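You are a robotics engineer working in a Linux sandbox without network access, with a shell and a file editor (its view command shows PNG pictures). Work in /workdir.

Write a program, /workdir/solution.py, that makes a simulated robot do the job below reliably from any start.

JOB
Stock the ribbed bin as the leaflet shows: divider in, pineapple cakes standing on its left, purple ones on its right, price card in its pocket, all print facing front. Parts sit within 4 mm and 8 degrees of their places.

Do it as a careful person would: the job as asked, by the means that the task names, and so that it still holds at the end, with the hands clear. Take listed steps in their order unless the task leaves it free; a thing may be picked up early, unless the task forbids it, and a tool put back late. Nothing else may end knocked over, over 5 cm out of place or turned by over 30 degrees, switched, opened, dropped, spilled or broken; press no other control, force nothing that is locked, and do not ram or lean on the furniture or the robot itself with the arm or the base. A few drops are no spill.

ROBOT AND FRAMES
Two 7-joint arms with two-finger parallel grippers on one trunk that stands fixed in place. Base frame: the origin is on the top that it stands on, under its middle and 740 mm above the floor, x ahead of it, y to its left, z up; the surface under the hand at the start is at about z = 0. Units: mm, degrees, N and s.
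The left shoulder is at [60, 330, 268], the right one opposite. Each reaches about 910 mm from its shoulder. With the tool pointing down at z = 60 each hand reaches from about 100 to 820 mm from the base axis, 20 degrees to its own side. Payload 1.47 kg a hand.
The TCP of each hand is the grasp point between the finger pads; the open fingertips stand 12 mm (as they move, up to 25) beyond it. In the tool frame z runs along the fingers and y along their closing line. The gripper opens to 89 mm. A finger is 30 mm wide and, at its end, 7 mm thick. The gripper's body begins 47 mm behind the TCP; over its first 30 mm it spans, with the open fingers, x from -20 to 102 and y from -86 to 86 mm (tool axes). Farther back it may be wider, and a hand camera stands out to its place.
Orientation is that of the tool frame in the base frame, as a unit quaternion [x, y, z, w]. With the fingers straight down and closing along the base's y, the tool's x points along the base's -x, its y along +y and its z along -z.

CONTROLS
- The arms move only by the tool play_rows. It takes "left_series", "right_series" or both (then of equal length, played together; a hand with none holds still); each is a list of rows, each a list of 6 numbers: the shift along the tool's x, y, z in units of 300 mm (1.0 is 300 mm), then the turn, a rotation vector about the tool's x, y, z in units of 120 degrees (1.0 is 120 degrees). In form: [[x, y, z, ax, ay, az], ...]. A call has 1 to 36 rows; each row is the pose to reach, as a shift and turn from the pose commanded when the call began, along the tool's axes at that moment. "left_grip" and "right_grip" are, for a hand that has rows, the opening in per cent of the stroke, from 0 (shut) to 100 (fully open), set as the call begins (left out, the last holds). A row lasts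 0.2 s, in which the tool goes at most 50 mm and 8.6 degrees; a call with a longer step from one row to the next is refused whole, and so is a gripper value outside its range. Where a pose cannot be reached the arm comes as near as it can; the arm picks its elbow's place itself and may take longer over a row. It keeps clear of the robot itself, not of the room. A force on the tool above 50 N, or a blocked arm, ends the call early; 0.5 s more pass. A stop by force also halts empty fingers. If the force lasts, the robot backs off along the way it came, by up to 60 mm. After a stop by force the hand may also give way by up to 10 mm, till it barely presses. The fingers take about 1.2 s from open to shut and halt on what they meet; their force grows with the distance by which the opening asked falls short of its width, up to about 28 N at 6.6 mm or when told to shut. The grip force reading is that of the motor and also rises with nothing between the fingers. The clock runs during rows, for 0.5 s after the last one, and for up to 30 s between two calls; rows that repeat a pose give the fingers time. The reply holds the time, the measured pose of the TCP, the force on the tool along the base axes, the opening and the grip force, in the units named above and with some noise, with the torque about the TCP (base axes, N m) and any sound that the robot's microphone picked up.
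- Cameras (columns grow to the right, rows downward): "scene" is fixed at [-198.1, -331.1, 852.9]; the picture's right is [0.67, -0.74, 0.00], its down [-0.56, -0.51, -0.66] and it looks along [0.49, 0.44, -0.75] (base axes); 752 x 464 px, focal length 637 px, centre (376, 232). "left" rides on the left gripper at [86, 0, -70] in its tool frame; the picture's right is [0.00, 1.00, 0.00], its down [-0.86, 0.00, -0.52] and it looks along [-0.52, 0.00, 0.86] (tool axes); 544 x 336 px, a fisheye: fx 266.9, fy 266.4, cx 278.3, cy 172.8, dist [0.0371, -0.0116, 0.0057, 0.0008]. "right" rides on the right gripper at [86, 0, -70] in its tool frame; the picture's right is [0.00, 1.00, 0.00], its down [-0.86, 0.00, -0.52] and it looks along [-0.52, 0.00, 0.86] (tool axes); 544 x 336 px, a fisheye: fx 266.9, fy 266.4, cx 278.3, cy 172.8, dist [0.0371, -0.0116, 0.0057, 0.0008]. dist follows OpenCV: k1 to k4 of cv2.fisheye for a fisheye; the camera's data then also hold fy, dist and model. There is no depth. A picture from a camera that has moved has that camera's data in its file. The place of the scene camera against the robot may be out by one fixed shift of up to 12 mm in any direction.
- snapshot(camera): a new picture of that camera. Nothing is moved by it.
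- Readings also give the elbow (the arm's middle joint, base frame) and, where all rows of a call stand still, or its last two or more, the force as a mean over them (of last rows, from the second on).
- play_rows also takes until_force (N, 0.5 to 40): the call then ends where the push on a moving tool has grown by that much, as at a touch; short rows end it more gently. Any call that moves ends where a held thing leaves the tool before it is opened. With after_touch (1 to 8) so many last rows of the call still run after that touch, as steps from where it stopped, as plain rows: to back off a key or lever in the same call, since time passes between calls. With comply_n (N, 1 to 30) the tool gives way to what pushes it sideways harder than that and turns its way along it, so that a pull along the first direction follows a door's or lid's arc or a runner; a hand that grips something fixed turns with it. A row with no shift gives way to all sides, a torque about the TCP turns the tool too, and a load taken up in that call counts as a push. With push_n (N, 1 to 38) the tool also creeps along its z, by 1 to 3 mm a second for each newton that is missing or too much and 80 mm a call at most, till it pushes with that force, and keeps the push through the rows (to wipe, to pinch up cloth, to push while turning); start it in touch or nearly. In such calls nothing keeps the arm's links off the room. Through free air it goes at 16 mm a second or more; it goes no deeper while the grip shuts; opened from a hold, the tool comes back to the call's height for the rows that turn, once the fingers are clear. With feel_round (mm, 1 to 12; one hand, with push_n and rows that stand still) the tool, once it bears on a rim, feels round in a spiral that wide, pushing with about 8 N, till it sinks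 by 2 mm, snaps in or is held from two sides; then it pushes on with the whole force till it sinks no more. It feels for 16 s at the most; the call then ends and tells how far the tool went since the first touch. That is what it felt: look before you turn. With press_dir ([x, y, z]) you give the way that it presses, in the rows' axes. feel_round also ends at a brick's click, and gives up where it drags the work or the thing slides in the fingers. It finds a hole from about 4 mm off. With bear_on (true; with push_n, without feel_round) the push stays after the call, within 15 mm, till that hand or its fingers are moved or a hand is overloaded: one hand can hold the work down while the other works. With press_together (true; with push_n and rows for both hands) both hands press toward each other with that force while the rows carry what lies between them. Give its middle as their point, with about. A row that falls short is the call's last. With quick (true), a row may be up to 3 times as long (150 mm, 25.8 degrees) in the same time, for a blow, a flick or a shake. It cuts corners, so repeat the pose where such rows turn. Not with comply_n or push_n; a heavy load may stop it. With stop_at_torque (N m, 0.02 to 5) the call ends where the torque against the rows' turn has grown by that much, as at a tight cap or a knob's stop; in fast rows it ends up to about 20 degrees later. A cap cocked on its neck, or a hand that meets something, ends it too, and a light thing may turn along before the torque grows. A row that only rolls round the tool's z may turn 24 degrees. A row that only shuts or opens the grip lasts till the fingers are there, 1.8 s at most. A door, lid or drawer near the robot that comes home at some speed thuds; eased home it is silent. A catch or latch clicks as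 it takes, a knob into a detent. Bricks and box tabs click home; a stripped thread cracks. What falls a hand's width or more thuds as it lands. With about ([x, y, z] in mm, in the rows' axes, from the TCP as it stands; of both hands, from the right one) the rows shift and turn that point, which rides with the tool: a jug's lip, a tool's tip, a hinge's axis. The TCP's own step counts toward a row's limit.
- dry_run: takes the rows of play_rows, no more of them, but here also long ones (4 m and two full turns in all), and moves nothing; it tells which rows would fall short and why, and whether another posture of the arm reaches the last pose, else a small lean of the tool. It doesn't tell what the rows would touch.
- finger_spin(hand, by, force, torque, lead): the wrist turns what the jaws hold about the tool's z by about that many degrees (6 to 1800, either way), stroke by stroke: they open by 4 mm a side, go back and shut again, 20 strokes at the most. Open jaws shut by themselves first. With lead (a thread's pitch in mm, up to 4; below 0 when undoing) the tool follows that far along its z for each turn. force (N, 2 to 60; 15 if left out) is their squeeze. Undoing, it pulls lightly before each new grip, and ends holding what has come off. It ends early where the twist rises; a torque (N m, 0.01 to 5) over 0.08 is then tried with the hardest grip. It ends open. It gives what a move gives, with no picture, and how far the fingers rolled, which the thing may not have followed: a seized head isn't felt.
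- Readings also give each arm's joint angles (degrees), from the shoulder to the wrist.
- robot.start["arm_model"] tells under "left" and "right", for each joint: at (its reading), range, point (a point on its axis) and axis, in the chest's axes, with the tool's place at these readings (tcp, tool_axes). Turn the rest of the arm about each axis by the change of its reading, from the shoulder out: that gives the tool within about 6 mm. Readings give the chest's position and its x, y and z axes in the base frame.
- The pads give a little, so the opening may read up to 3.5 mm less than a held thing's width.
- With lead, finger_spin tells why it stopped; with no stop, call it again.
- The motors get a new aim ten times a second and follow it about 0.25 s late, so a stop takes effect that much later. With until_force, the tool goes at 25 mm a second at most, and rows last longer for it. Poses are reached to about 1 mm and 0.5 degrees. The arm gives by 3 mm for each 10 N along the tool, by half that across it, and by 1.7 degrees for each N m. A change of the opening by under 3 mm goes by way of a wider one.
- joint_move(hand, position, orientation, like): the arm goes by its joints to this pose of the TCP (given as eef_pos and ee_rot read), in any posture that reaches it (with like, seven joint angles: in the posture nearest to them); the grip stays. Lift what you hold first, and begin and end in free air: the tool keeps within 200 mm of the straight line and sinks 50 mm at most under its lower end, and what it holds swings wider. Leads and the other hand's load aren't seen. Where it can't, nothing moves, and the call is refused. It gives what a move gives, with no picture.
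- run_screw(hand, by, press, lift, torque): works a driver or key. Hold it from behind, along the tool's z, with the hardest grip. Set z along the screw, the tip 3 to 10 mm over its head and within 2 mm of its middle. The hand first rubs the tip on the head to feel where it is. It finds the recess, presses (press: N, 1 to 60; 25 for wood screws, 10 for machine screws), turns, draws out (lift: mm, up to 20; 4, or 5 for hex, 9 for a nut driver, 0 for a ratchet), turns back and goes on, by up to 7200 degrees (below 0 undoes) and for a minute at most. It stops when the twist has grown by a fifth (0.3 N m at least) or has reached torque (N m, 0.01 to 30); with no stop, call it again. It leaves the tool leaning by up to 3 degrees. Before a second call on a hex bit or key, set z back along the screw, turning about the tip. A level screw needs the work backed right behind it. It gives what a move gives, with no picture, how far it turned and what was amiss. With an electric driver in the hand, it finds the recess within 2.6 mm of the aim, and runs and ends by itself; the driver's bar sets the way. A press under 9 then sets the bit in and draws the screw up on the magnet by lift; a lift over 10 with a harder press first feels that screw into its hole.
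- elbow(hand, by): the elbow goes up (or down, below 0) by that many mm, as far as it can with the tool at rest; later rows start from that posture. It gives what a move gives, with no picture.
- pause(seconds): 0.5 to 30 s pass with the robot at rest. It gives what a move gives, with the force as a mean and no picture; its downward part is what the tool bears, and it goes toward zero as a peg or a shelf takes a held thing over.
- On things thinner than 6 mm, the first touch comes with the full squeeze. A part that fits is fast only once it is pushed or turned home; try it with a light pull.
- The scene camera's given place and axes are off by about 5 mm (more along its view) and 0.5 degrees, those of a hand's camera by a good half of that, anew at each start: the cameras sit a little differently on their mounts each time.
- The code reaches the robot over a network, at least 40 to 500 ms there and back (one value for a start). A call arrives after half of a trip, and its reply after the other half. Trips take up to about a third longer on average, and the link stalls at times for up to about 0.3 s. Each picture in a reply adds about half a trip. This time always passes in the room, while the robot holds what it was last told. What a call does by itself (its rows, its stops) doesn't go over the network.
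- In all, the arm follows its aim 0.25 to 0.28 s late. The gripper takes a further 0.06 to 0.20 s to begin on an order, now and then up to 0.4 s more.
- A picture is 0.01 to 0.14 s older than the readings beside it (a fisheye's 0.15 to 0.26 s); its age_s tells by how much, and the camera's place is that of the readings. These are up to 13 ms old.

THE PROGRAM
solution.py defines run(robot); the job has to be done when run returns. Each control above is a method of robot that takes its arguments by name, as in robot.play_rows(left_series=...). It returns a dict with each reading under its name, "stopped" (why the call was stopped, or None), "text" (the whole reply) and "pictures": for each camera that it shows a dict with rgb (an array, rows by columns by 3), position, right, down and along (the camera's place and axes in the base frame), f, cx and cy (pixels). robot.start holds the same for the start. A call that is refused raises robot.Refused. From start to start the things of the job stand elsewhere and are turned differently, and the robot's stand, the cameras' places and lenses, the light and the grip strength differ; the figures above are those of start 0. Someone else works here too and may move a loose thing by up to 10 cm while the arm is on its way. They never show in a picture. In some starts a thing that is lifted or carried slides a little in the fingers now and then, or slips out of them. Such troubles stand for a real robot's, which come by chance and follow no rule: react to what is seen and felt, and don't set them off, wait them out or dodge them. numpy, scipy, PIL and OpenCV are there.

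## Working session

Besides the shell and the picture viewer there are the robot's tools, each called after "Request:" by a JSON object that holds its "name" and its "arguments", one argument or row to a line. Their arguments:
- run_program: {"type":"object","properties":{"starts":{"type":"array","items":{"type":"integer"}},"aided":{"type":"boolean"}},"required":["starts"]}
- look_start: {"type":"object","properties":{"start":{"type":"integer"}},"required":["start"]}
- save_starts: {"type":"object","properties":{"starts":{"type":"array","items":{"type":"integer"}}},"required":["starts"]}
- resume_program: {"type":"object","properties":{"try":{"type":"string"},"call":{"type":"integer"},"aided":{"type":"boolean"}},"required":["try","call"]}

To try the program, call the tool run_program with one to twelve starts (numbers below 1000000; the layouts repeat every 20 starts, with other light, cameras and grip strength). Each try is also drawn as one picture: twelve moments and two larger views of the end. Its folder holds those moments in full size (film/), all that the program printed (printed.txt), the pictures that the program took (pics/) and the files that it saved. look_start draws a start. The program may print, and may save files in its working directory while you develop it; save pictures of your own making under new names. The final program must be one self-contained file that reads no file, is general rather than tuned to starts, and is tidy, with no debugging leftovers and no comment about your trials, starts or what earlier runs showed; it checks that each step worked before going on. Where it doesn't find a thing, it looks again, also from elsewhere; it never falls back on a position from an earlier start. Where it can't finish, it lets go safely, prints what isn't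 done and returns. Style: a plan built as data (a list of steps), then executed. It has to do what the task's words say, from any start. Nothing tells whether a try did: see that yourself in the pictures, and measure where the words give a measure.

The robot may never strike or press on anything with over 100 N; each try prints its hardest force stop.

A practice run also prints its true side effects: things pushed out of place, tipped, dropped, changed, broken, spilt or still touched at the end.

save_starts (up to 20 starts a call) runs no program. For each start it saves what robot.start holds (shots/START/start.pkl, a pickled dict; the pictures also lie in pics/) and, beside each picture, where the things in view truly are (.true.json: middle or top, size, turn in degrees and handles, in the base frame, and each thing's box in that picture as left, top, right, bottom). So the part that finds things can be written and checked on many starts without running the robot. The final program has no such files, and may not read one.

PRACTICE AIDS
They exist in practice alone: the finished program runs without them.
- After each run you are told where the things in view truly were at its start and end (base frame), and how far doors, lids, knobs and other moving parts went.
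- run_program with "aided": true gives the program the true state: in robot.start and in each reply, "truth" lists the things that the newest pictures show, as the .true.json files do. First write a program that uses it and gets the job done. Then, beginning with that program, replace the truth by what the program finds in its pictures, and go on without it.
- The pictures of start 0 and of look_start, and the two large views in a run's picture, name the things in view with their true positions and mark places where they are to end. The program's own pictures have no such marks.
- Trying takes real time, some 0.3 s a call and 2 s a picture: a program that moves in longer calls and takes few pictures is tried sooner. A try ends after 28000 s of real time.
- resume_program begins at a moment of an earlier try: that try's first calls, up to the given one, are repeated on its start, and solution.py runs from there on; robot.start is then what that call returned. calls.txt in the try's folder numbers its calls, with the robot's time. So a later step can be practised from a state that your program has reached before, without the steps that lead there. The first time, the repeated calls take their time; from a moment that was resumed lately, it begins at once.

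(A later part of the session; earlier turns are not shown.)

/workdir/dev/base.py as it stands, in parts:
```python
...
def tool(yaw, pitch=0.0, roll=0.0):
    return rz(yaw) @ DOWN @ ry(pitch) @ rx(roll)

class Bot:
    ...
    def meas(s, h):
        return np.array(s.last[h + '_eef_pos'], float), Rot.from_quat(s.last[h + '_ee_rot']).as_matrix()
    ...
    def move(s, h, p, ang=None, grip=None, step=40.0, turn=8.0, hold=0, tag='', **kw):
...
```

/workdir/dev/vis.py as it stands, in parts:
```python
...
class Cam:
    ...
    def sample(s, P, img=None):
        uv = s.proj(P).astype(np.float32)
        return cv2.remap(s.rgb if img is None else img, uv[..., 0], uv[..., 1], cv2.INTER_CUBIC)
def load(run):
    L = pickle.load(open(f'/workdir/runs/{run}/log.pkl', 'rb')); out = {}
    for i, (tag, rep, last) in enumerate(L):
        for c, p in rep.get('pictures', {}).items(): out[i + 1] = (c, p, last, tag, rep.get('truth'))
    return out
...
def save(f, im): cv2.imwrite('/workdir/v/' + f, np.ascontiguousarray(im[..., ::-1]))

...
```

```bash
cd /workdir; grep -v snap runs/005_start0/printed.txt | head -48 | cut -c1-190; cd dev; python3 -c "
from vis import *
L=pickle.load(open('../runs/005_start0/log.pkl','rb'))
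print(L[85][1]['text'])
D=load('005_start0')
for k,v in D.items():
    print(k,[(t['name'][:6],t['centre'],t['yaw'],t['tilt']) for t in v[4] if t['name']=='ribbed cake bin' or ('card' not in t['name'] and 'leaf' not in t['name'] and 'tray' not in t['name'] and (t['centre'][2]>60 or 0<t['centre'][1]<250))]) if k<75 else 0
"
```

```text
1  r t 3.1 p 299.3 -250.7 299.1 err -0.7 -0.7 -0.9 | 0.1 -0.1 -0.0 F 0.0 -0.7 -0.4 gap 88.8 0.0 J 11 -46 5 143 4 83 -76  
2  l t 6.4 p 267.3 554.7 309.8 err 0.8 -0.0 0.2 | 0.2 0.0 0.1 F 0.4 0.4 -0.4 gap 26.9 0.0 J -67 -36 15 134 8 81 34  
3  l t 9.7 p 283.1 426.2 299.5 err -1.9 0.2 -0.5 | -0.2 0.3 -0.2 F 0.7 -0.5 -0.3 gap 26.9 0.0 J -36 -48 8 143 6 85 -31  
4  l t 11.4 p 286.9 427.1 152.4 err 1.9 1.1 2.4 | 0.0 0.0 -0.1 F 0.2 -1.1 0.1 gap 26.9 0.0 J -34 -43 12 165 9 58 -31  
5 pause l t 13.3 p 286.5 427.4 151.9  F -0.1 -0.1 0.0 gap 26.9 0.0 J -34 -43 11 165 9 58 -31  
6 pause l t 15.2 p 286.5 427.4 151.9  F 0.3 -0.2 -0.0 gap 26.9 0.1 J -34 -43 11 165 9 58 -31  
7 fine l t 16.4 p 286.1 425.8 149.0 err 1.1 -0.2 -1.0 | 0.1 -0.1 0.3 F -0.4 0.0 -0.3 gap 26.9 0.2 J -34 -43 12 166 10 57 -30  
8 fine l t 17.5 p 284.1 425.7 149.3 err -0.9 -0.3 -0.7 | 0.1 -0.2 -0.1 F 0.0 0.8 0.0 gap 26.9 0.1 J -34 -44 12 166 9 57 -31  
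10  l t 19.8 p 284.2 425.1 91.3 err -0.8 -0.9 0.3 | -0.3 0.3 -0.2 F 0.3 0.0 0.4 gap 26.9 0.1 J -33 -34 13 171 11 43 -31  
11 fine l t 21.1 p 285.1 425.9 91.5 err 0.1 -0.1 0.5 | 0.1 -0.1 0.3 F -0.4 -0.5 -0.1 gap 26.9 0.1 J -33 -34 13 172 11 42 -30  
12 grip l t 23.1 p 285.2 425.8 91.5  F -0.1 -0.2 0.1 gap 3.0 25.2 J -33 -34 13 172 11 42 -30  
14  l t 26.4 p 285.4 424.6 215.4 err 0.4 -1.4 0.4 | 0.1 -0.1 -0.2 F -0.5 0.3 -0.4 gap 3.0 25.3 J -34 -48 10 157 8 71 -31  
15  l t 29.1 p 267.0 110.0 216.9 err 2.3 -0.1 1.9 | -0.2 -0.1 0.2 F 0.0 0.0 -1.1 gap 3.0 24.4 J -14 -53 48 146 38 79 3  
16 fine l t 30.3 p 265.1 111.2 214.4 err 0.4 1.1 -0.6 | 0.0 0.2 -0.1 F -0.3 1.7 -2.0 gap 3.0 25.0 J -13 -54 48 146 38 79 3  
18  r t 34.2 p 264.3 -183.2 230.6 err -0.8 0.7 0.9 | -0.4 0.1 -0.2 F -0.1 -0.5 0.5 gap 88.8 0.0 J -12 -40 33 144 24 88 12  
19  r t 38.2 p 231.8 -117.4 159.7 err 1.4 -0.1 -0.3 | 0.4 -0.3 0.0 F 0.2 -0.2 0.1 gap 88.8 0.1 J 10 -66 31 177 63 62 97  
21  l t 42.4 p 262.9 110.7 150.7 err -1.8 0.6 0.7 | 0.3 -0.1 -0.0 F 0.6 -0.4 -1.5 gap 3.0 24.8 J -13 -51 57 154 44 68 2  
22 fine l t 43.7 p 265.2 110.3 148.9 err 0.5 0.2 -1.1 | -0.1 0.2 -0.0 F 0.4 -0.8 -1.3 gap 3.0 25.3 J -14 -50 57 154 44 68 2  
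25  l t 48.7 p 265.3 110.1 87.5 err 0.6 0.0 5.5 | -0.1 -0.1 0.1 F -0.1 -0.3 0.8 gap 3.0 24.7 J -17 -43 69 158 52 54 0 stopped in row 14 (left hand): the force on the tool changed by as much 
27 grip l t 51.0 p 264.3 110.7 87.3  F 0.1 -0.2 0.0 gap 26.7 0.1 J -17 -44 69 158 52 54 0  
28  l t 52.8 p 264.6 107.0 220.0 err -0.1 -3.1 0.0 | -0.0 -0.3 -0.0 F 0.0 0.2 0.3 gap 26.7 0.1 J -13 -54 48 146 38 79 4  
29  r t 56.2 p 266.6 -183.9 231.7 err 0.8 -0.2 1.9 | 0.0 0.2 0.1 F 0.5 -0.7 -0.3 gap 88.8 0.0 J 11 -34 14 144 15 83 22  
30  r t 59.8 p 298.9 -250.4 297.9 err -1.1 -0.4 -2.1 | 0.1 -0.1 -0.2 F -0.2 -0.5 -0.4 gap 88.8 0.0 J 31 -47 -9 143 -6 83 -64  
31  l t 63.3 p 373.6 326.3 219.5 err 0.6 1.3 -0.5 | -0.2 -0.0 0.2 F 0.4 1.0 -0.7 gap 36.7 0.1 J -59 -49 48 144 36 76 58  
32  l t 64.9 p 372.2 327.3 130.3 err -0.8 2.3 0.3 | 0.1 0.1 -0.3 F -0.2 0.4 0.4 gap 36.7 0.1 J -60 -44 60 153 43 60 56  
33 fine l t 66.2 p 373.5 325.1 130.3 err 0.5 0.1 0.3 | -0.0 0.2 -0.2 F -1.6 -0.4 -0.1 gap 36.7 0.1 J -60 -43 61 153 44 60 56  
35  l t 69.7 p 373.1 324.1 87.4 err 0.1 -0.9 14.4 | 0.2 0.0 0.3 F 0.6 -0.1 -0.6 gap 36.7 0.0 J -64 -37 69 156 47 50 56 stopped in row 6 (left hand): the force on the tool changed by as much 
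37 grip l t 71.9 p 373.1 324.1 87.3  F -0.1 0.1 -0.1 gap 30.2 28.5 J -64 -37 69 156 47 50 56  
39  l t 74.9 p 371.9 324.0 200.1 err -1.1 -1.0 0.1 | 0.1 -0.2 -0.2 F -0.2 0.1 -0.1 gap 30.2 28.0 J -57 -48 50 147 37 73 58  
41  l t 77.6 p 364.8 148.8 199.7 err 1.1 -0.9 -0.3 | -0.0 -0.2 -0.0 F 0.6 -0.4 -0.4 gap 30.2 27.6 J -45 -53 62 139 46 78 73  
42 fine l t 78.9 p 363.5 150.6 200.3 err -0.2 0.9 0.3 | -0.0 -0.2 -0.0 F -0.5 -0.4 0.5 gap 30.2 27.4 J -45 -54 62 139 46 78 72  
44  l t 81.3 p 361.8 151.3 125.4 err -1.9 1.6 0.4 | 0.0 0.5 -0.2 F -1.2 0.7 0.3 gap 30.2 28.1 J -48 -51 74 145 54 68 70  
45 fine l t 82.8 p 364.9 149.4 125.5 err 1.2 -0.3 0.5 | -0.1 -0.2 0.4 F 0.0 -0.3 0.2 gap 30.2 27.9 J -48 -52 74 145 55 67 71  
47  l t 86.3 p 364.2 150.2 83.0 err 0.5 0.5 19.0 | 0.1 -0.2 -0.2 F -0.5 -0.2 -0.6 gap 30.2 27.6 J -51 -49 82 147 60 60 68 stopped in row 11 (left hand): the force on the tool changed by as m
49 grip l t 88.4 p 364.0 150.0 83.3  F -1.6 0.0 1.2 gap 36.8 0.1 J -51 -49 82 147 60 60 68  
51  l t 91.2 p 364.2 149.8 201.1 err 0.5 0.1 1.1 | 0.0 0.3 -0.2 F -0.9 -0.9 1.0 gap 36.8 0.1 J -45 -52 62 138 45 78 73  
53  l t 95.4 p 196.9 325.9 220.4 err -0.1 0.9 0.4 | 0.1 0.1 0.3 F -0.2 0.6 -0.5 gap 36.8 0.1 J -13 -80 9 166 9 94 79  
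54  l t 96.9 p 197.4 323.0 133.9 err 0.4 -2.0 3.9 | -0.1 0.2 -0.3 F 0.5 0.0 -0.4 gap 36.8 0.0 J -16 -88 21 181 21 87 74  
55 fine l t 98.8 p 197.5 322.9 132.4 err 0.5 -2.1 2.4 | -0.2 -0.0 -0.2 F -0.2 0.4 -0.3 gap 36.8 0.1 J -19 -90 25 181 25 89 70  
57  l t 100.5 p 197.6 323.0 132.6 err 0.6 -2.0 59.6 | -0.2 -0.0 -0.2 F 0.0 -0.2 0.2 gap 36.8 0.1 J -19 -90 25 181 25 88 70  
59 grip l t 102.6 p 197.6 323.0 132.6  F 0.1 0.1 -0.2 gap 24.8 0.1 J -19 -90 25 181 25 88 70  
61  l t 104.9 p 196.4 324.0 197.5 err -0.6 -1.0 -2.5 | 0.1 0.1 0.2 F 0.2 -0.4 -1.1 gap 24.8 0.1 J -25 -85 18 170 18 95 68  
63  l t 108.2 p 171.2 68.1 197.5 err -2.4 -1.1 -2.5 | 0.2 -0.0 -0.2 F 0.6 -0.7 0.1 gap 24.8 0.1 J -5 -71 54 149 50 90 101  
64 fine l t 109.5 p 174.9 69.9 201.2 err 1.3 0.7 1.2 | 0.0 0.2 0.3 F -0.6 0.0 -0.8 gap 24.8 0.0 J -5 -70 53 149 49 90 101  
66  l t 111.9 p 175.2 69.6 124.7 err 1.6 0.4 -0.3 | -0.3 -0.3 -0.2 F -0.1 0.2 0.2 gap 24.8 0.0 J -4 -70 66 156 61 81 99  
67 fine l t 113.2 p 173.9 69.6 124.8 err 0.3 0.4 -0.2 | 0.0 0.2 -0.2 F 0.4 0.4 -0.9 gap 24.8 0.1 J -4 -70 66 156 60 81 99  
69  l t 117.6 p 174.0 70.0 67.0 err 0.4 0.8 3.0 | 0.1 0.1 0.4 F -0.2 -0.2 -0.6 gap 24.8 0.1 J -6 -68 78 159 71 74 98 stopped in row 13 (left hand): the force on the tool changed by as much a
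71 grip l t 119.6 p 174.0 70.0 67.0  F 0.2 -0.1 0.2 gap 36.7 0.1 J -6 -68 78 159 72 74 98  
time: 145.3
left_eef_pos: [299.8, 402.6, 298.6]
left_ee_rot: [0.706, 0.708, -0.001, 0.001]
left_wrist_force: [0.7, -0.3, -0.8]
left_wrist_torque: [0.02, 0.0, -0.01]
left_finger_gap: 36.7
left_gripper_force: 0.1
left_joint angles: [-29.2, -46.6, 8.3, 142.8, 6.1, 83.7, 66.0]
left_elbow: [-90.7, 237.9, 507.0]
right_eef_pos: [141.4, 131.6, 201.8]
right_ee_rot: [0.777, 0.63, 0.002, -0.002]
right_wrist_force: [-0.6, 0.2, -0.2]
right_wrist_torque: [-0.01, -0.02, 0.02]
right_finger_gap: 1.6
right_gripper_force: 23.5
right_joint angles: [36.4, 1.6, 43.9, 120.1, -1.4, 58.4, 2.9]
right_elbow: [72.9, -272.4, 560.8]
right hand out of reach, approached as far as the arm can: row 11 (row 11: the arm would meet the other arm; short by 19.0 mm and 3.0 degrees)
right joints allow a turn about the tool's z of: [170.0, 0.0]
chest position: [-0.1, -0.0, 267.7]
chest axes: [[1.0, 0.0001, 0.0], [-0.0001, 1.0, 0.0], [0.0, 0.0, 1.0]]
9 [('ribbed', [260.0, 111.0, 53.0], -99.0, 0)]
13 [('ribbed', [260.0, 111.0, 53.0], -99.0, 0)]
17 [('ribbed', [260.0, 111.0, 53.0], -99.0, 0), ('bin di', [265.0, 111.0, 175.0], -99.0, 0)]
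20 [('ribbed', [260.0, 111.0, 53.0], -99.0, 0), ('bin di', [265.0, 111.0, 175.0], -99.0, 0)]
23 [('ribbed', [260.0, 111.0, 53.0], -99.0, 0), ('bin di', [265.0, 111.0, 110.0], -99.0, 0)]
24 [('ribbed', [260.0, 111.0, 53.0], -99.0, 0), ('bin di', [265.0, 111.0, 110.0], -99.0, 0)]
26 [('ribbed', [260.0, 111.0, 53.0], -99.0, 0), ('bin di', [265.0, 110.0, 48.0], -99.0, 0)]
34 [('ribbed', [260.0, 111.0, 53.0], -99.0, 0), ('bin di', [264.0, 111.0, 48.0], -99.0, 0)]
36 [('ribbed', [260.0, 111.0, 53.0], -99.0, 0), ('bin di', [264.0, 111.0, 48.0], -99.0, 0)]
38 [('ribbed', [260.0, 111.0, 53.0], -99.0, 0), ('bin di', [264.0, 111.0, 48.0], -99.0, 0)]
40 [('ribbed', [260.0, 111.0, 53.0], -99.0, 0), ('bin di', [264.0, 111.0, 48.0], -99.0, 0), ('pineap', [372.0, 325.0, 158.0], -90.0, 90)]
43 [('ribbed', [260.0, 111.0, 53.0], -99.0, 0), ('bin di', [264.0, 111.0, 48.0], -99.0, 0), ('pineap', [364.0, 152.0, 158.0], -99.0, 90)]
46 [('ribbed', [260.0, 111.0, 53.0], -99.0, 0), ('bin di', [264.0, 111.0, 48.0], -99.0, 0), ('pineap', [365.0, 150.0, 83.0], -98.0, 90)]
48 [('ribbed', [261.0, 111.0, 53.0], -99.0, 0), ('bin di', [264.0, 111.0, 48.0], -99.0, 0), ('pineap', [364.0, 151.0, 41.0], -99.0, 89)]
50 [('ribbed', [263.0, 111.0, 53.0], -99.0, 0), ('bin di', [267.0, 111.0, 48.0], -99.0, 0), ('pineap', [367.0, 151.0, 41.0], -99.0, 89)]
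52 [('ribbed', [263.0, 111.0, 53.0], -99.0, 0), ('bin di', [267.0, 111.0, 48.0], -99.0, 0), ('pineap', [367.0, 151.0, 41.0], -99.0, 90)]
56 [('ribbed', [263.0, 111.0, 53.0], -99.0, 0), ('bin di', [267.0, 111.0, 48.0], -99.0, 0), ('pineap', [367.0, 151.0, 41.0], -99.0, 90)]
58 [('ribbed', [263.0, 111.0, 53.0], -99.0, 0), ('bin di', [267.0, 111.0, 48.0], -99.0, 0), ('pineap', [367.0, 151.0, 41.0], -99.0, 90)]
60 [('ribbed', [263.0, 111.0, 53.0], -99.0, 0), ('bin di', [267.0, 111.0, 48.0], -99.0, 0), ('pineap', [367.0, 151.0, 41.0], -99.0, 90)]
62 [('ribbed', [263.0, 111.0, 53.0], -99.0, 0), ('bin di', [267.0, 111.0, 48.0], -99.0, 0), ('pineap', [367.0, 151.0, 41.0], -99.0, 90)]
65 [('ribbed', [263.0, 111.0, 53.0], -99.0, 0), ('bin di', [267.0, 111.0, 48.0], -99.0, 0), ('pineap', [367.0, 151.0, 41.0], -99.0, 90)]
68 [('ribbed', [263.0, 111.0, 53.0], -99.0, 0), ('bin di', [267.0, 111.0, 48.0], -99.0, 0), ('pineap', [367.0, 151.0, 41.0], -99.0, 90)]
70 [('ribbed', [263.0, 111.0, 52.0], -99.0, 0), ('bin di', [267.0, 111.0, 48.0], -99.0, 0), ('pineap', [367.0, 151.0, 41.0], -99.0, 90)]
73 [('ribbed', [263.0, 111.0, 53.0], -99.0, 0), ('bin di', [267.0, 111.0, 48.0], -99.0, 0), ('pineap', [367.0, 151.0, 41.0], -99.0, 90)]
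```

View /workdir/runs/005_start0/film.png

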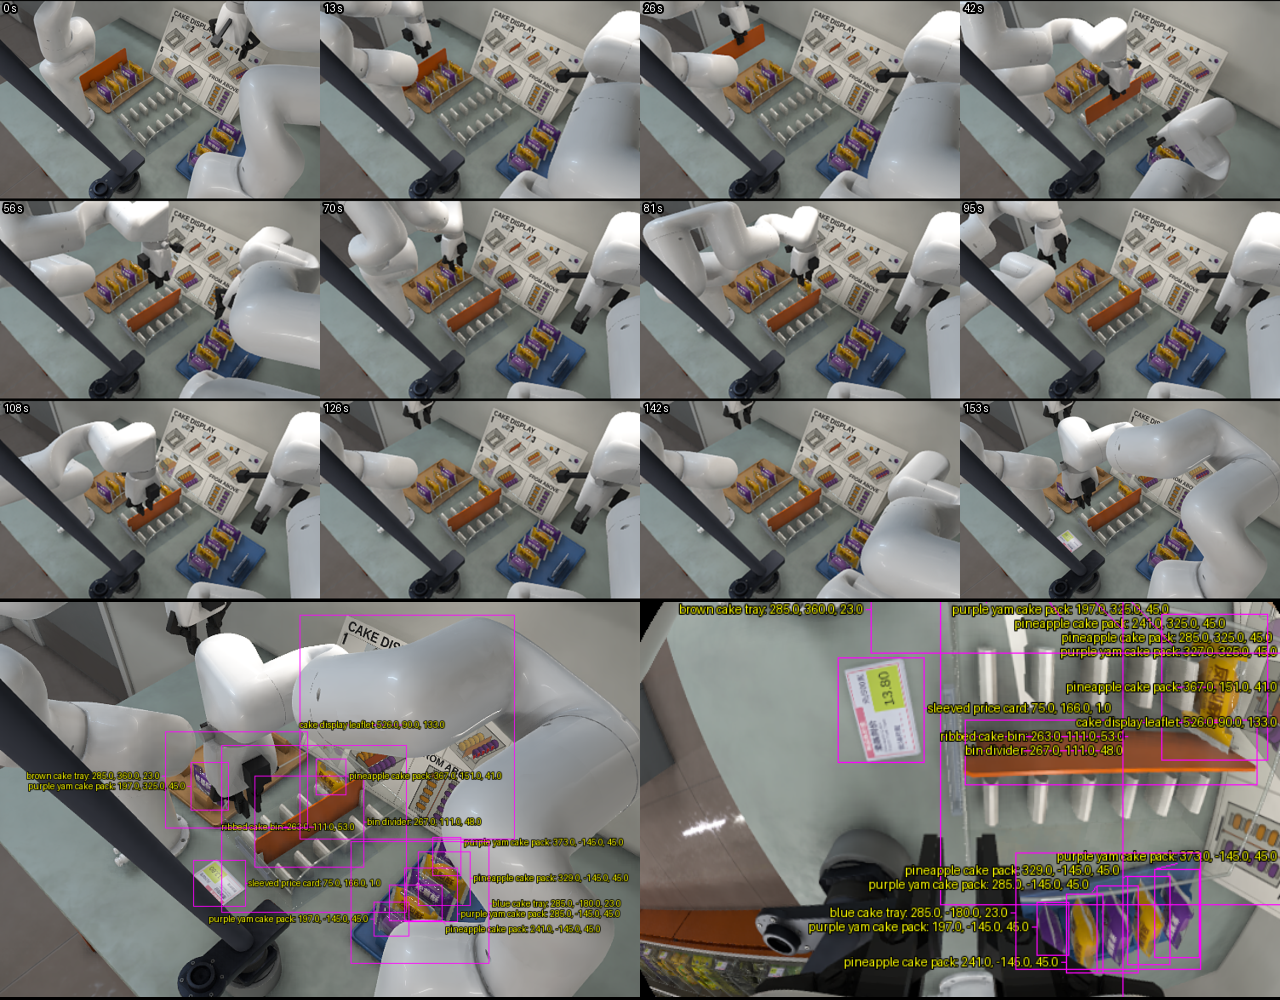

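```bash
cd /workdir/dev; cat > sheet.py <<'EOF'
from vis import *
import sys
run=sys.argv[1]; cols=int(sys.argv[2]); sc=float(sys.argv[3]); D=load(run); ims=[]
for k in map(int,sys.argv[4:]):
    im=cv2.resize(D[k][1]['rgb'],(int(544*sc),int(336*sc)),interpolation=cv2.INTER_CUBIC if sc>1 else cv2.INTER_AREA); cv2.putText(im,f'{k} {D[k][3]}',(4,14),0,.5,(255,0,0),1); ims.append(im)
while len(ims)%cols: ims.append(ims[0]*0)
save('a.png',np.vstack([np.hstack(ims[i:i+cols]) for i in range(0,len(ims),cols)]))
EOF
python3 sheet.py 005_start0 3 1 9 17 20 23 24 34 36 38 43 46 50 52 78 83 85
```

```text
(no output)
```

View /workdir/v/a.png

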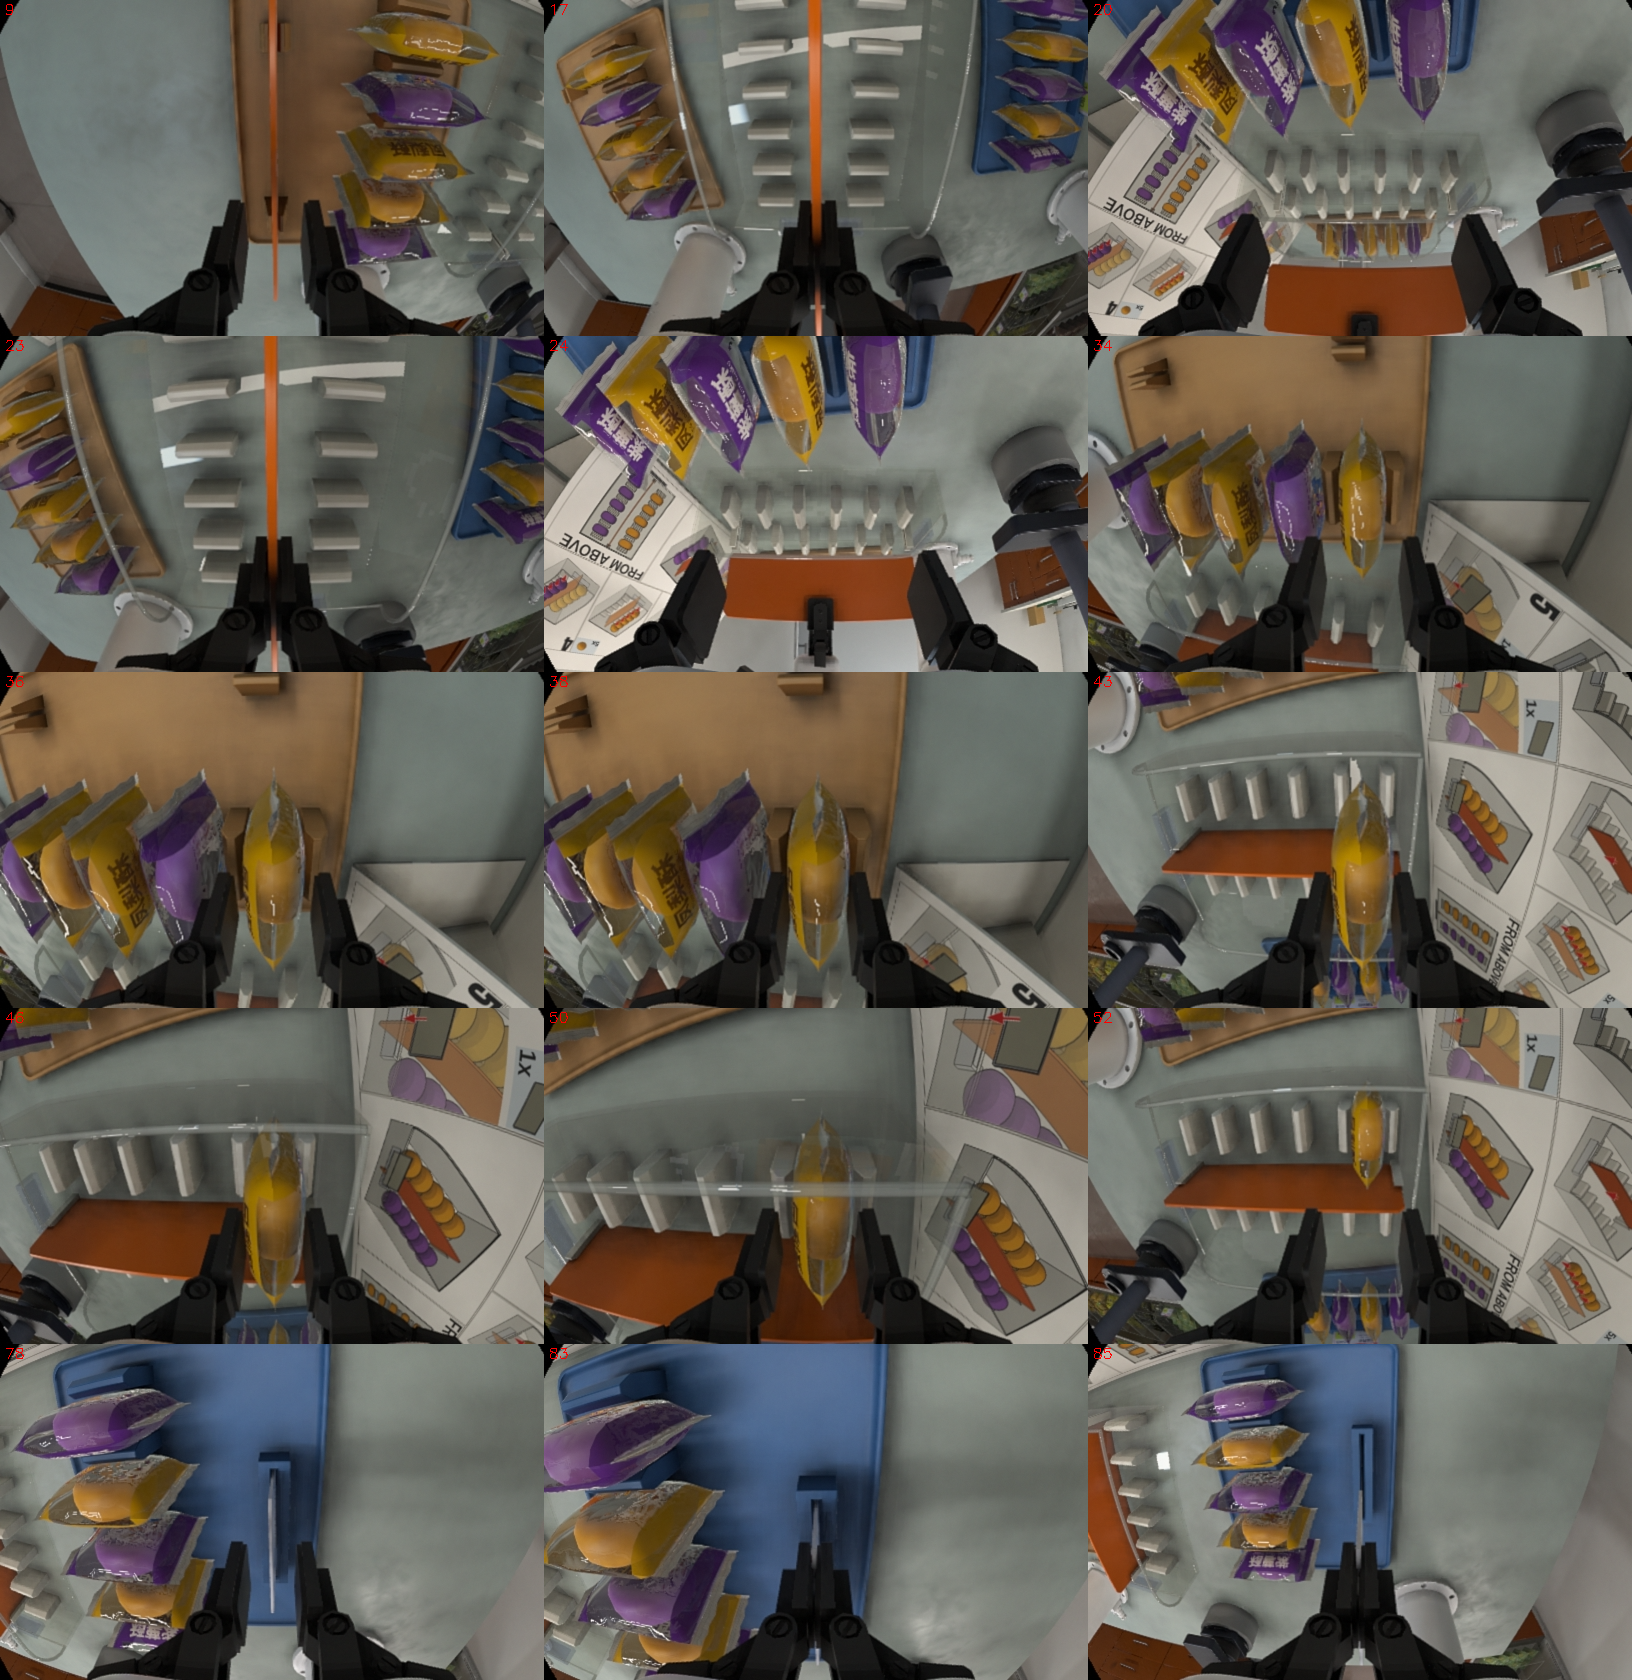

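```bash
cd /workdir/dev; cat > t5.py <<'EOF'
from vis import *
D = load('005_start0'); x=np.load('x004.npy')
ims=[]
for k,px in [(34,15),(43,15),(17,15)]:
    h,p,last=D[k][:3]; cam=Cam(p,x[3:9] if h=='left' else x[9:15])
    T=np.array(last[h+'_eef_pos']); R=Rot.from_quat(last[h+'_ee_rot']).as_matrix()
    print(np.round(R.T@(cam.c0-T),2), np.round(R.T@cam.R0,4).tolist(), last[h+'_finger_gap'])
    res=.2; a,b=np.meshgrid(np.arange(-50,50,res),np.arange(-50,40,res))
    P=np.stack([a*0+px,a,b],-1)@R.T+T
    im=(np.clip(cam.sample(P)/130.,0,1)**.7*255).astype('uint8').copy()
    for t in range(0,100,10): cv2.line(im,(int(t/res),0),(int(t/res),500),(255,0,0),1); cv2.line(im,(0,int(t/res)),(500,int(t/res)),(255,0,0) if t!=50 else (0,255,0),1)
    ims.append(im)
save('a.png',np.hstack(ims))
EOF
python3 t5.py
```

```text
[ 86.3   -0.14 -69.4 ] [[-0.0001, -0.856, -0.517], [1.0, -0.0012, 0.0019], [-0.0022, -0.517, 0.856]] 36.7
[ 86.42  -0.23 -69.58] [[0.0002, -0.856, -0.5169], [1.0, -0.0001, 0.0006], [-0.0005, -0.5169, 0.856]] 30.2
[ 86.18   0.42 -69.14] [[0.0028, -0.8568, -0.5157], [1.0, 0.0021, 0.0019], [-0.0005, -0.5157, 0.8568]] 3.0
```

View /workdir/v/a.png

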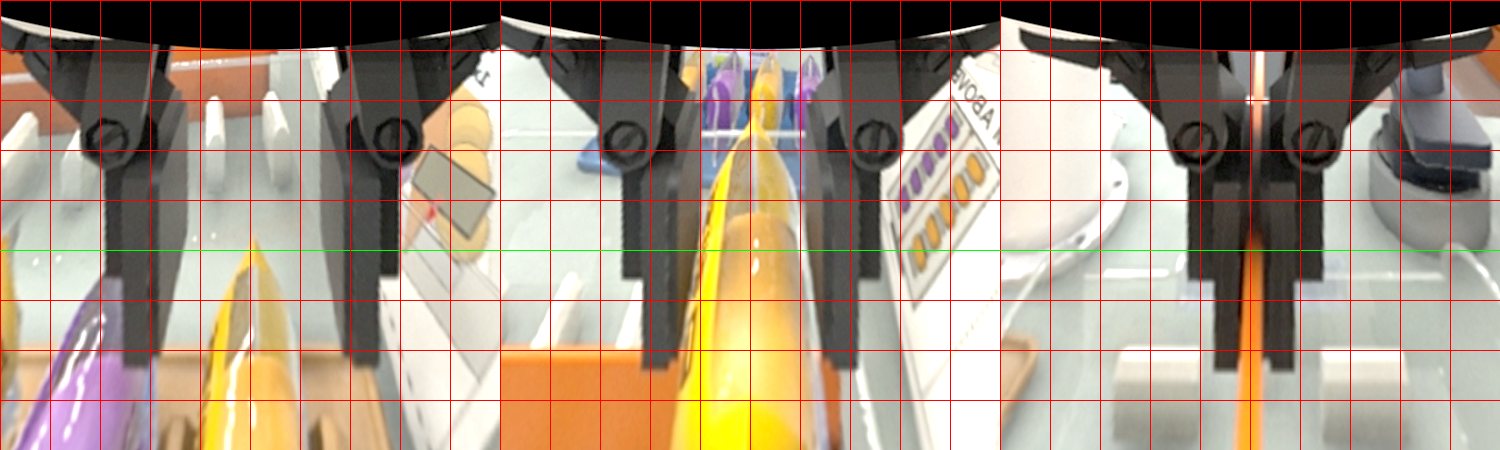

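```bash
cd /workdir/dev; python3 -c "
from vis import *
L=pickle.load(open('../runs/005_start0/log.pkl','rb'))
for i in [12,13,14,15,16]: print(i+1,[(t['centre']) for t in L[i][1]['truth'] if 'divider' in t['name']], len(L[i][1]['truth']))
for i in [53,56,68]: print([l for l in L[i][1]['text'].split('\n') if 'reach' in l or 'allow' in l or 'elbow' in l])
"
cat > kin.py <<'EOF'
import numpy as np, pickle
from scipy.spatial.transform import Rotation as Rot
from scipy.optimize import least_squares
from base import tool
S=pickle.load(open('/workdir/shots/0/start.pkl','rb'))
def fk(h,q,pts=False):
    m=S['arm_model'][h]; R=np.eye(3); t=np.zeros(3); P=[]
    for a,p,x,y in zip(m['axis'],m['point'],q,m['at']):
        p=np.array(p); P.append(R@p+t+[0,0,267.8]); r=Rot.from_rotvec(np.array(a)*np.radians(x-y)).as_matrix(); t=t+R@(p-r@p); R=R@r
    out=(R@m['tcp']+t+[0,0,267.8], R@np.array(m['tool_axes']).T)
    return out+(P,) if pts else out
def ik(h,p,R,q0,w=0.01):
    lo,hi=np.array(S['arm_model'][h]['range']).T
    def f(q):
        a,b=fk(h,q); return np.r_[a-p,Rot.from_matrix(b@R.T).as_rotvec(degrees=True)*3,(q-q0)*w]
    r=least_squares(f,np.clip(q0,lo+1,hi-1),bounds=(lo,hi)); return r.x,np.linalg.norm(r.fun[:6])
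if __name__=='__main__':
    L=pickle.load(open('../runs/005_start0/log.pkl','rb'))
    for i in [10,34,56,85]:
        for h in('left','right'):
            r=L[i][2]; print(h,np.round(fk(h,r[h+'_joint angles'])[0]-r[h+'_eef_pos'],1))
    for p in[(197,325,89),(189,355,89),(241,325,89),(197,375,89)]:
        for yaw,t in[(-90,0),(-90,10),(-90,20),(-90,30),(-90,-20),(-90,-30)]:
            o=[]
            for q0 in ([-16,-80,21,175,21,87,74],[-90,-80,90,170,90,90,0],[90,-80,-90,170,-90,90,0]):
                q,e=ik('left',np.array(p,float),tool(yaw,t),np.array(q0,float)); o.append(f'{np.round(q).astype(int).tolist()} e{e:.0f} el{np.round(fk("left",q,1)[2][3]).astype(int).tolist()}')
            print(p,t,' '.join(o))
EOF
python3 kin.py
```

```text
13 [[285.0, 426.0, 52.0]] 16
14 [[285.0, 425.0, 176.0]] 16
15 [[267.0, 110.0, 178.0]] 16
16 [[264.0, 111.0, 175.0]] 16
17 [[265.0, 111.0, 175.0]] 16
['left_elbow: [-215.2, 234.3, 327.8]', "left hand out of reach, approached as far as the arm can: row 3 (row 3: the arm would meet the robot's body; short by 5.0 mm and 0.0 degrees)", 'right_elbow: [-88.2, -426.7, 510.1]', "left joints allow a turn about the tool's z of: [220.0, -10.0]"]
['left_elbow: [-210.8, 212.8, 318.8]', "left hand out of reach, approached as far as the arm can: row 1 (row 1: the arm would meet the robot's body; short by 10.0 mm and 0.0 degrees)", 'right_elbow: [-88.2, -426.7, 510.1]', "left joints allow a turn about the tool's z of: [220.0, 0.0]"]
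['left_elbow: [-202.4, 251.0, 388.8]', 'right_elbow: [-88.2, -426.7, 510.1]', "left joints allow a turn about the tool's z of: [310.0, -80.0]"]
left [ 0.4  0.1 -0.1]
right [-0.2  0.2 -0.5]
left [ 0.2 -0.3 -0.3]
right [-0.2  0.1 -0. ]
left [ 0.3 -0.2  0. ]
right [-0.2  0.1 -0. ]
left [-0.2  0.4 -0.8]
right [0.4 0.1 0.1]
(197, 325, 89) 0 [-46, -116, 64, 181, 62, 117, 42] e6 el[-95, 100, 160] [-46, -116, 64, 181, 62, 117, 42] e6 el[-95, 100, 160] [51, -116, -64, 181, -62, 117, 142] e6 el[-77, 571, 160]
(197, 325, 89) 10 [-28, -116, 71, 181, 60, 111, 57] e4 el[-156, 159, 155] [-28, -116, 71, 181, 60, 111, 57] e4 el[-156, 159, 155] [69, -116, -61, 181, -65, 124, 157] e0 el[2, 603, 165]
(197, 325, 89) 20 [-11, -102, 73, 181, 53, 97, 75] e0 el[-215, 225, 220] [-16, -116, 80, 179, 59, 110, 67] e0 el[-184, 209, 148] [66, -80, -45, 181, -53, 97, 157] e0 el[-22, 602, 357]
(197, 325, 89) 30 [3, -71, 61, 180, 30, 74, 102] e0 el[-210, 296, 388] [-11, -116, 88, 175, 59, 110, 72] e0 el[-189, 228, 141] [74, -60, -41, 178, -49, 90, 164] e0 el[29, 564, 450]
(197, 325, 89) -20 [-68, -89, 51, 181, 58, 107, 22] e0 el[-10, 43, 307] [-76, -98, 57, 180, 62, 117, 16] e0 el[31, 34, 256] [15, -114, -79, 181, -58, 107, 113] e0 el[-189, 451, 159]
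(197, 325, 89) -30 [-51, -55, 17, 181, 36, 79, 31] e0 el[-61, 157, 478] [-90, -83, 59, 176, 61, 115, 4] e0 el[106, 42, 330] [5, -89, -75, 180, -45, 87, 94] e0 el[-227, 407, 287]
(189, 355, 89) 0 [-59, -116, 63, 181, 61, 117, 29] e8 el[-39, 70, 161] [-59, -116, 63, 181, 61, 117, 29] e8 el[-39, 70, 161] [38, -116, -63, 181, -61, 117, 129] e8 el[-129, 534, 161]
(189, 355, 89) 10 [-40, -116, 69, 181, 59, 111, 45] e12 el[-117, 118, 156] [-40, -116, 69, 181, 59, 111, 45] e12 el[-117, 118, 156] [58, -116, -59, 181, -63, 125, 147] e8 el[-49, 587, 164]
(189, 355, 89) 20 [-21, -116, 79, 181, 58, 109, 60] e9 el[-171, 185, 148] [-21, -116, 79, 181, 58, 109, 60] e9 el[-171, 185, 148] [76, -116, -60, 181, -65, 135, 163] e1 el[37, 608, 163]
(189, 355, 89) 30 [-5, -115, 89, 181, 57, 108, 72] e0 el[-201, 252, 147] [-6, -116, 90, 181, 58, 109, 71] e0 el[-197, 252, 140] [73, -80, -49, 181, -57, 108, 164] e0 el[18, 612, 354]
(189, 355, 89) -20 [-66, -71, 37, 181, 45, 89, 22] e0 el[-19, 77, 403] [-87, -92, 57, 178, 59, 113, 5] e0 el[90, 34, 288] [4, -95, -69, 180, -49, 93, 95] e0 el[-230, 398, 262]
(189, 355, 89) -30 [-38, -48, -11, 179, 14, 70, 39] e0 el[-90, 225, 503] [-101, -77, 61, 173, 57, 110, -5] e0 el[159, 64, 358] [3, -87, -75, 176, -45, 88, 88] e0 el[-229, 396, 298]
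(241, 325, 89) 0 [-21, -63, 35, 181, 35, 63, 68] e0 el[-155, 214, 437] [-55, -106, 68, 176, 69, 107, 40] e0 el[-67, 67, 207] [45, -83, -59, 178, -58, 84, 133] e0 el[-111, 565, 333]
(241, 325, 89) 10 [-13, -62, 40, 181, 29, 60, 82] e0 el[-167, 243, 440] [-43, -110, 74, 175, 68, 105, 49] e0 el[-108, 101, 180] [56, -75, -54, 177, -59, 86, 144] e0 el[-58, 583, 372]
(241, 325, 89) 20 [-13, -61, 52, 178, 29, 60, 90] e0 el[-166, 236, 437] [-35, -112, 81, 173, 66, 103, 58] e0 el[-137, 131, 167] [68, -65, -51, 174, -58, 87, 155] e0 el[2, 578, 421]
(241, 325, 89) 30 [-16, -61, 66, 175, 29, 62, 95] e0 el[-164, 217, 428] [-28, -112, 87, 169, 63, 101, 65] e0 el[-156, 154, 162] [79, -53, -51, 171, -56, 87, 163] e0 el[59, 548, 471]
(241, 325, 89) -20 [-24, -49, 7, 179, 28, 60, 53] e0 el[-107, 248, 500] [-79, -88, 63, 173, 69, 110, 18] e0 el[52, 34, 303] [28, -84, -72, 176, -53, 78, 112] e0 el[-173, 510, 313]
(241, 325, 89) -30 [-27, -39, -2, 176, 29, 61, 44] e0 el[-69, 268, 529] [-92, -77, 65, 170, 67, 111, 8] e0 el[117, 51, 356] [24, -81, -78, 174, -48, 74, 102] e0 el[-182, 494, 325]
(197, 375, 89) 0 [-67, -116, 65, 181, 64, 116, 22] e2 el[-5, 60, 159] [-67, -116, 65, 181, 64, 116, 22] e2 el[-5, 60, 159] [30, -116, -65, 181, -64, 116, 121] e2 el[-152, 509, 159]
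(197, 375, 89) 10 [-49, -116, 71, 181, 62, 110, 37] e9 el[-82, 94, 155] [-49, -116, 71, 181, 62, 110, 37] e9 el[-82, 94, 155] [49, -116, -61, 181, -66, 124, 137] e5 el[-85, 568, 163]
(197, 375, 89) 20 [-30, -116, 80, 181, 60, 106, 52] e10 el[-145, 151, 147] [-30, -116, 80, 181, 60, 106, 52] e10 el[-145, 151, 147] [68, -116, -60, 181, -69, 134, 154] e2 el[-1, 602, 163]
(197, 375, 89) 30 [-13, -116, 92, 181, 60, 106, 64] e4 el[-184, 219, 138] [-13, -116, 92, 181, 60, 106, 64] e4 el[-184, 219, 138] [73, -92, -56, 181, -65, 120, 161] e0 el[15, 624, 288]
(197, 375, 89) -20 [-38, -54, -4, 181, 13, 67, 44] e0 el[-106, 207, 482] [-95, -85, 60, 174, 59, 108, 0] e0 el[128, 45, 319] [7, -90, -70, 177, -50, 90, 94] e0 el[-225, 416, 284]
(197, 375, 89) -30 [-37, -40, -13, 176, 13, 67, 37] e0 el[-67, 248, 524] [-108, -73, 64, 169, 57, 107, -8] e0 el[188, 85, 378] [7, -83, -76, 172, -46, 86, 87] e0 el[-221, 417, 314]
```

```bash
cd /workdir; cat dev/base.py > solution.py; cat >> solution.py <<'EOF'

def run(robot):
    b = Bot(robot)
    def dry(h, way):
        p0, R0 = b.meas(h); a0 = b.ang[h]; rows = []
        for p, a in way:
            a = np.array(a, float); n = int(max(1, np.ceil(abs(a - a0).max() / 60)))
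            pa = rows and pa or None
            for k in range(1, n + 1):
                R = tool(*(a0 + (a - a0) * k / n)); q = pp + (np.array(p) - pp) * k / n if rows and 'pp' in dir() and False else np.array(p, float)
                rows.append([float(x) for x in np.r_[R0.T @ (q - p0) / 300, Rot.from_matrix(R0.T @ R).as_rotvec(degrees=True) / 120]])
            a0 = a; pa = 1
        t = time.time()
        return len(rows), robot.dry_run(**{h + '_series': rows})['text'].replace('\n', ' // '), round(time.time() - t, 1)
    try:
        b.move('right', [330, -330, 300], -90)
        b.move('left', [350, 380, 300], -90)
        b.move('right', [330, -330, 300], -170)
        b.move('left', [350, 380, 300], -180)
        for P in [(197, 325), (189, 355), (197, 375), (197, 275), (233, 357)]:
            for yaw in (-90, -270):
                for t in (0, 15, 25, 35, -15, -25, -35):
                    if P[0] > 200 and abs(t) > 20: continue
                    print(P, 'L', yaw, t, dry('left', [((330, P[1], 230), (yaw, t, 0)), ((P[0], P[1], 190), (yaw, t, 0)), ((P[0], P[1], 90), (yaw, t, 0))]))
        b.move('left', [450, 620, 320], -130)
        for P in [(197, 325), (189, 355), (197, 375), (197, 275)]:
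            for yaw, t in ((-90, 0), (-270, 0), (90, 0), (-90, -20), (-270, 20), (90, 20)):
                print(P, 'R', yaw, t, dry('right', [((300, 0, 230), (yaw, t, 0)), ((P[0] + 50, P[1] - 50, 190), (yaw, t, 0)), ((P[0], P[1], 170), (yaw, t, 0)), ((P[0], P[1], 90), (yaw, t, 0))]))
    finally:
        b.save()
EOF
```

```text
(no output)
```

Request:
{"name": "run_program", "arguments": {
  "starts": [0],
  "aided": true
}}

```text
start 0: the program ran to its end; ended at 49 s after 91 calls; force stops 0; side effects: none; picture: runs/006_start0/film.png
truly, at the start (base frame, mm): ribbed cake bin middle [260.0, 111.0, 53.0], turned -99.0 degrees; bin divider middle [285.0, 426.0, 52.0], turned -90.0 degrees; sleeved price card middle [285.0, -245.0, 37.0], turned -180.0 degrees; purple yam cake pack middle [197.0, 325.0, 45.0], turned -90.0 degrees; pineapple cake pack middle [241.0, 325.0, 45.0], turned -90.0 degrees; pineapple cake pack middle [285.0, 325.0, 45.0], turned 90.0 degrees; purple yam cake pack middle [329.0, 325.0, 45.0], turned -90.0 degrees; pineapple cake pack middle [373.0, 325.0, 45.0], turned -90.0 degrees; purple yam cake pack middle [197.0, -145.0, 45.0], turned 90.0 degrees; pineapple cake pack middle [241.0, -145.0, 45.0], turned -90.0 degrees; purple yam cake pack middle [285.0, -145.0, 45.0], turned -90.0 degrees; pineapple cake pack middle [329.0, -145.0, 45.0], turned -90.0 degrees; purple yam cake pack middle [373.0, -145.0, 45.0], turned -90.0 degrees; cake display leaflet middle [526.0, 90.0, 133.0], turned -90.0 degrees; blue cake tray middle [285.0, -180.0, 23.0], turned -90.0 degrees
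truly, at the end (base frame, mm): ribbed cake bin middle [260.0, 111.0, 53.0], turned -99.0 degrees; bin divider middle [285.0, 426.0, 52.0], turned -90.0 degrees; sleeved price card middle [285.0, -245.0, 37.0], turned -180.0 degrees; purple yam cake pack middle [197.0, 325.0, 45.0], turned -90.0 degrees; pineapple cake pack middle [241.0, 325.0, 45.0], turned -90.0 degrees; pineapple cake pack middle [285.0, 325.0, 45.0], turned 90.0 degrees; purple yam cake pack middle [329.0, 325.0, 45.0], turned -90.0 degrees; pineapple cake pack middle [373.0, 325.0, 45.0], turned -90.0 degrees; purple yam cake pack middle [197.0, -145.0, 45.0], turned 90.0 degrees; pineapple cake pack middle [241.0, -145.0, 45.0], turned -90.0 degrees; purple yam cake pack middle [285.0, -145.0, 45.0], turned -90.0 degrees; pineapple cake pack middle [329.0, -145.0, 45.0], turned -90.0 degrees; purple yam cake pack middle [373.0, -145.0, 45.0], turned -90.0 degrees; blue cake tray middle [285.0, -180.0, 23.0], turned -90.0 degrees; brown cake tray middle [285.0, 360.0, 23.0], turned -90.0 degrees
8, 'right hand would fall short: row 6, 7, 8 (row 6: the arm would meet the other arm; short by 70.0 mm and 0.0 degrees; no clear posture reaches the last pose from here; it does with the tool turned by [21.0, 21.0, 0.0] degrees about the base axes)', 2.0)
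(197, 375) R -90 -20 (5, 'right hand would fall short: row 3, 4, 5 (row 3: the arm would meet the other arm; short by 92.0 mm and 0.0 degrees; no clear posture reaches the last pose from here)', 0.8)
(197, 375) R -270 20 (5, 'right hand would fall short: row 3, 4, 5 (row 3: the arm would meet the other arm; short by 89.0 mm and 0.0 degrees; no clear posture reaches the last pose from here)', 0.7)
(197, 375) R 90 20 (8, 'right hand would fall short: row 6, 7, 8 (row 6: the arm is stretched; short by 78.0 mm and 0.0 degrees; no clear posture reaches the last pose from here)', 1.3)
(197, 275) R -90 0 (5, 'right hand would fall short: row 4, 5 (row 4: the arm would meet the other arm; short by 73.0 mm and 0.0 degrees; no clear posture reaches the last pose from here; it does with the tool turned by [0.0, 15.0, 0.0] degrees about the base axes)', 0.7)
(197, 275) R -270 0 (5, 'right hand would fall short: row 4, 5 (row 4: the arm would meet the other arm; short by 71.0 mm and 0.0 degrees; no clear posture reaches the last pose from here; it does with the tool turned by [0.0, 15.0, 0.0] degrees about the base axes)', 0.8)
(197, 275) R 90 0 (8, 'right hand would fall short: row 7, 8 (row 7: the arm would meet the other arm; short by 70.0 mm and 0.0 degrees; no clear posture reaches the last pose from here; it does with the tool turned by [0.0, 15.0, 0.0] degrees about the base axes)', 1.6)
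(197, 275) R -90 -20 (5, 'right hand would fall short: row 3, 4, 5 (row 3: the arm would meet the other arm; short by 20.0 mm and 0.0 degrees; no clear posture reaches the last pose from here; it does with the tool turned by [11.0, 10.0, -4.0] degrees about the base axes)', 0.7)
(197, 275) R -270 20 (5, 'right hand would fall short: row 3, 4, 5 (row 3: the arm would meet the other arm; short by 18.0 mm and 0.0 degrees; no clear posture reaches the last pose from here; it does with the tool turned by [11.0, 10.0, -4.0] degrees about the base axes)', 0.7)
(197, 275) R 90 20 (8, 'right hand would fall short: row 6, 7, 8 (row 6: the arm would meet the other arm; short by 13.0 mm and 0.0 degrees; no clear posture reaches the last pose from here; it does with the tool turned by [11.0, 10.0, -4.0] degrees about the base axes)', 1.3)
```

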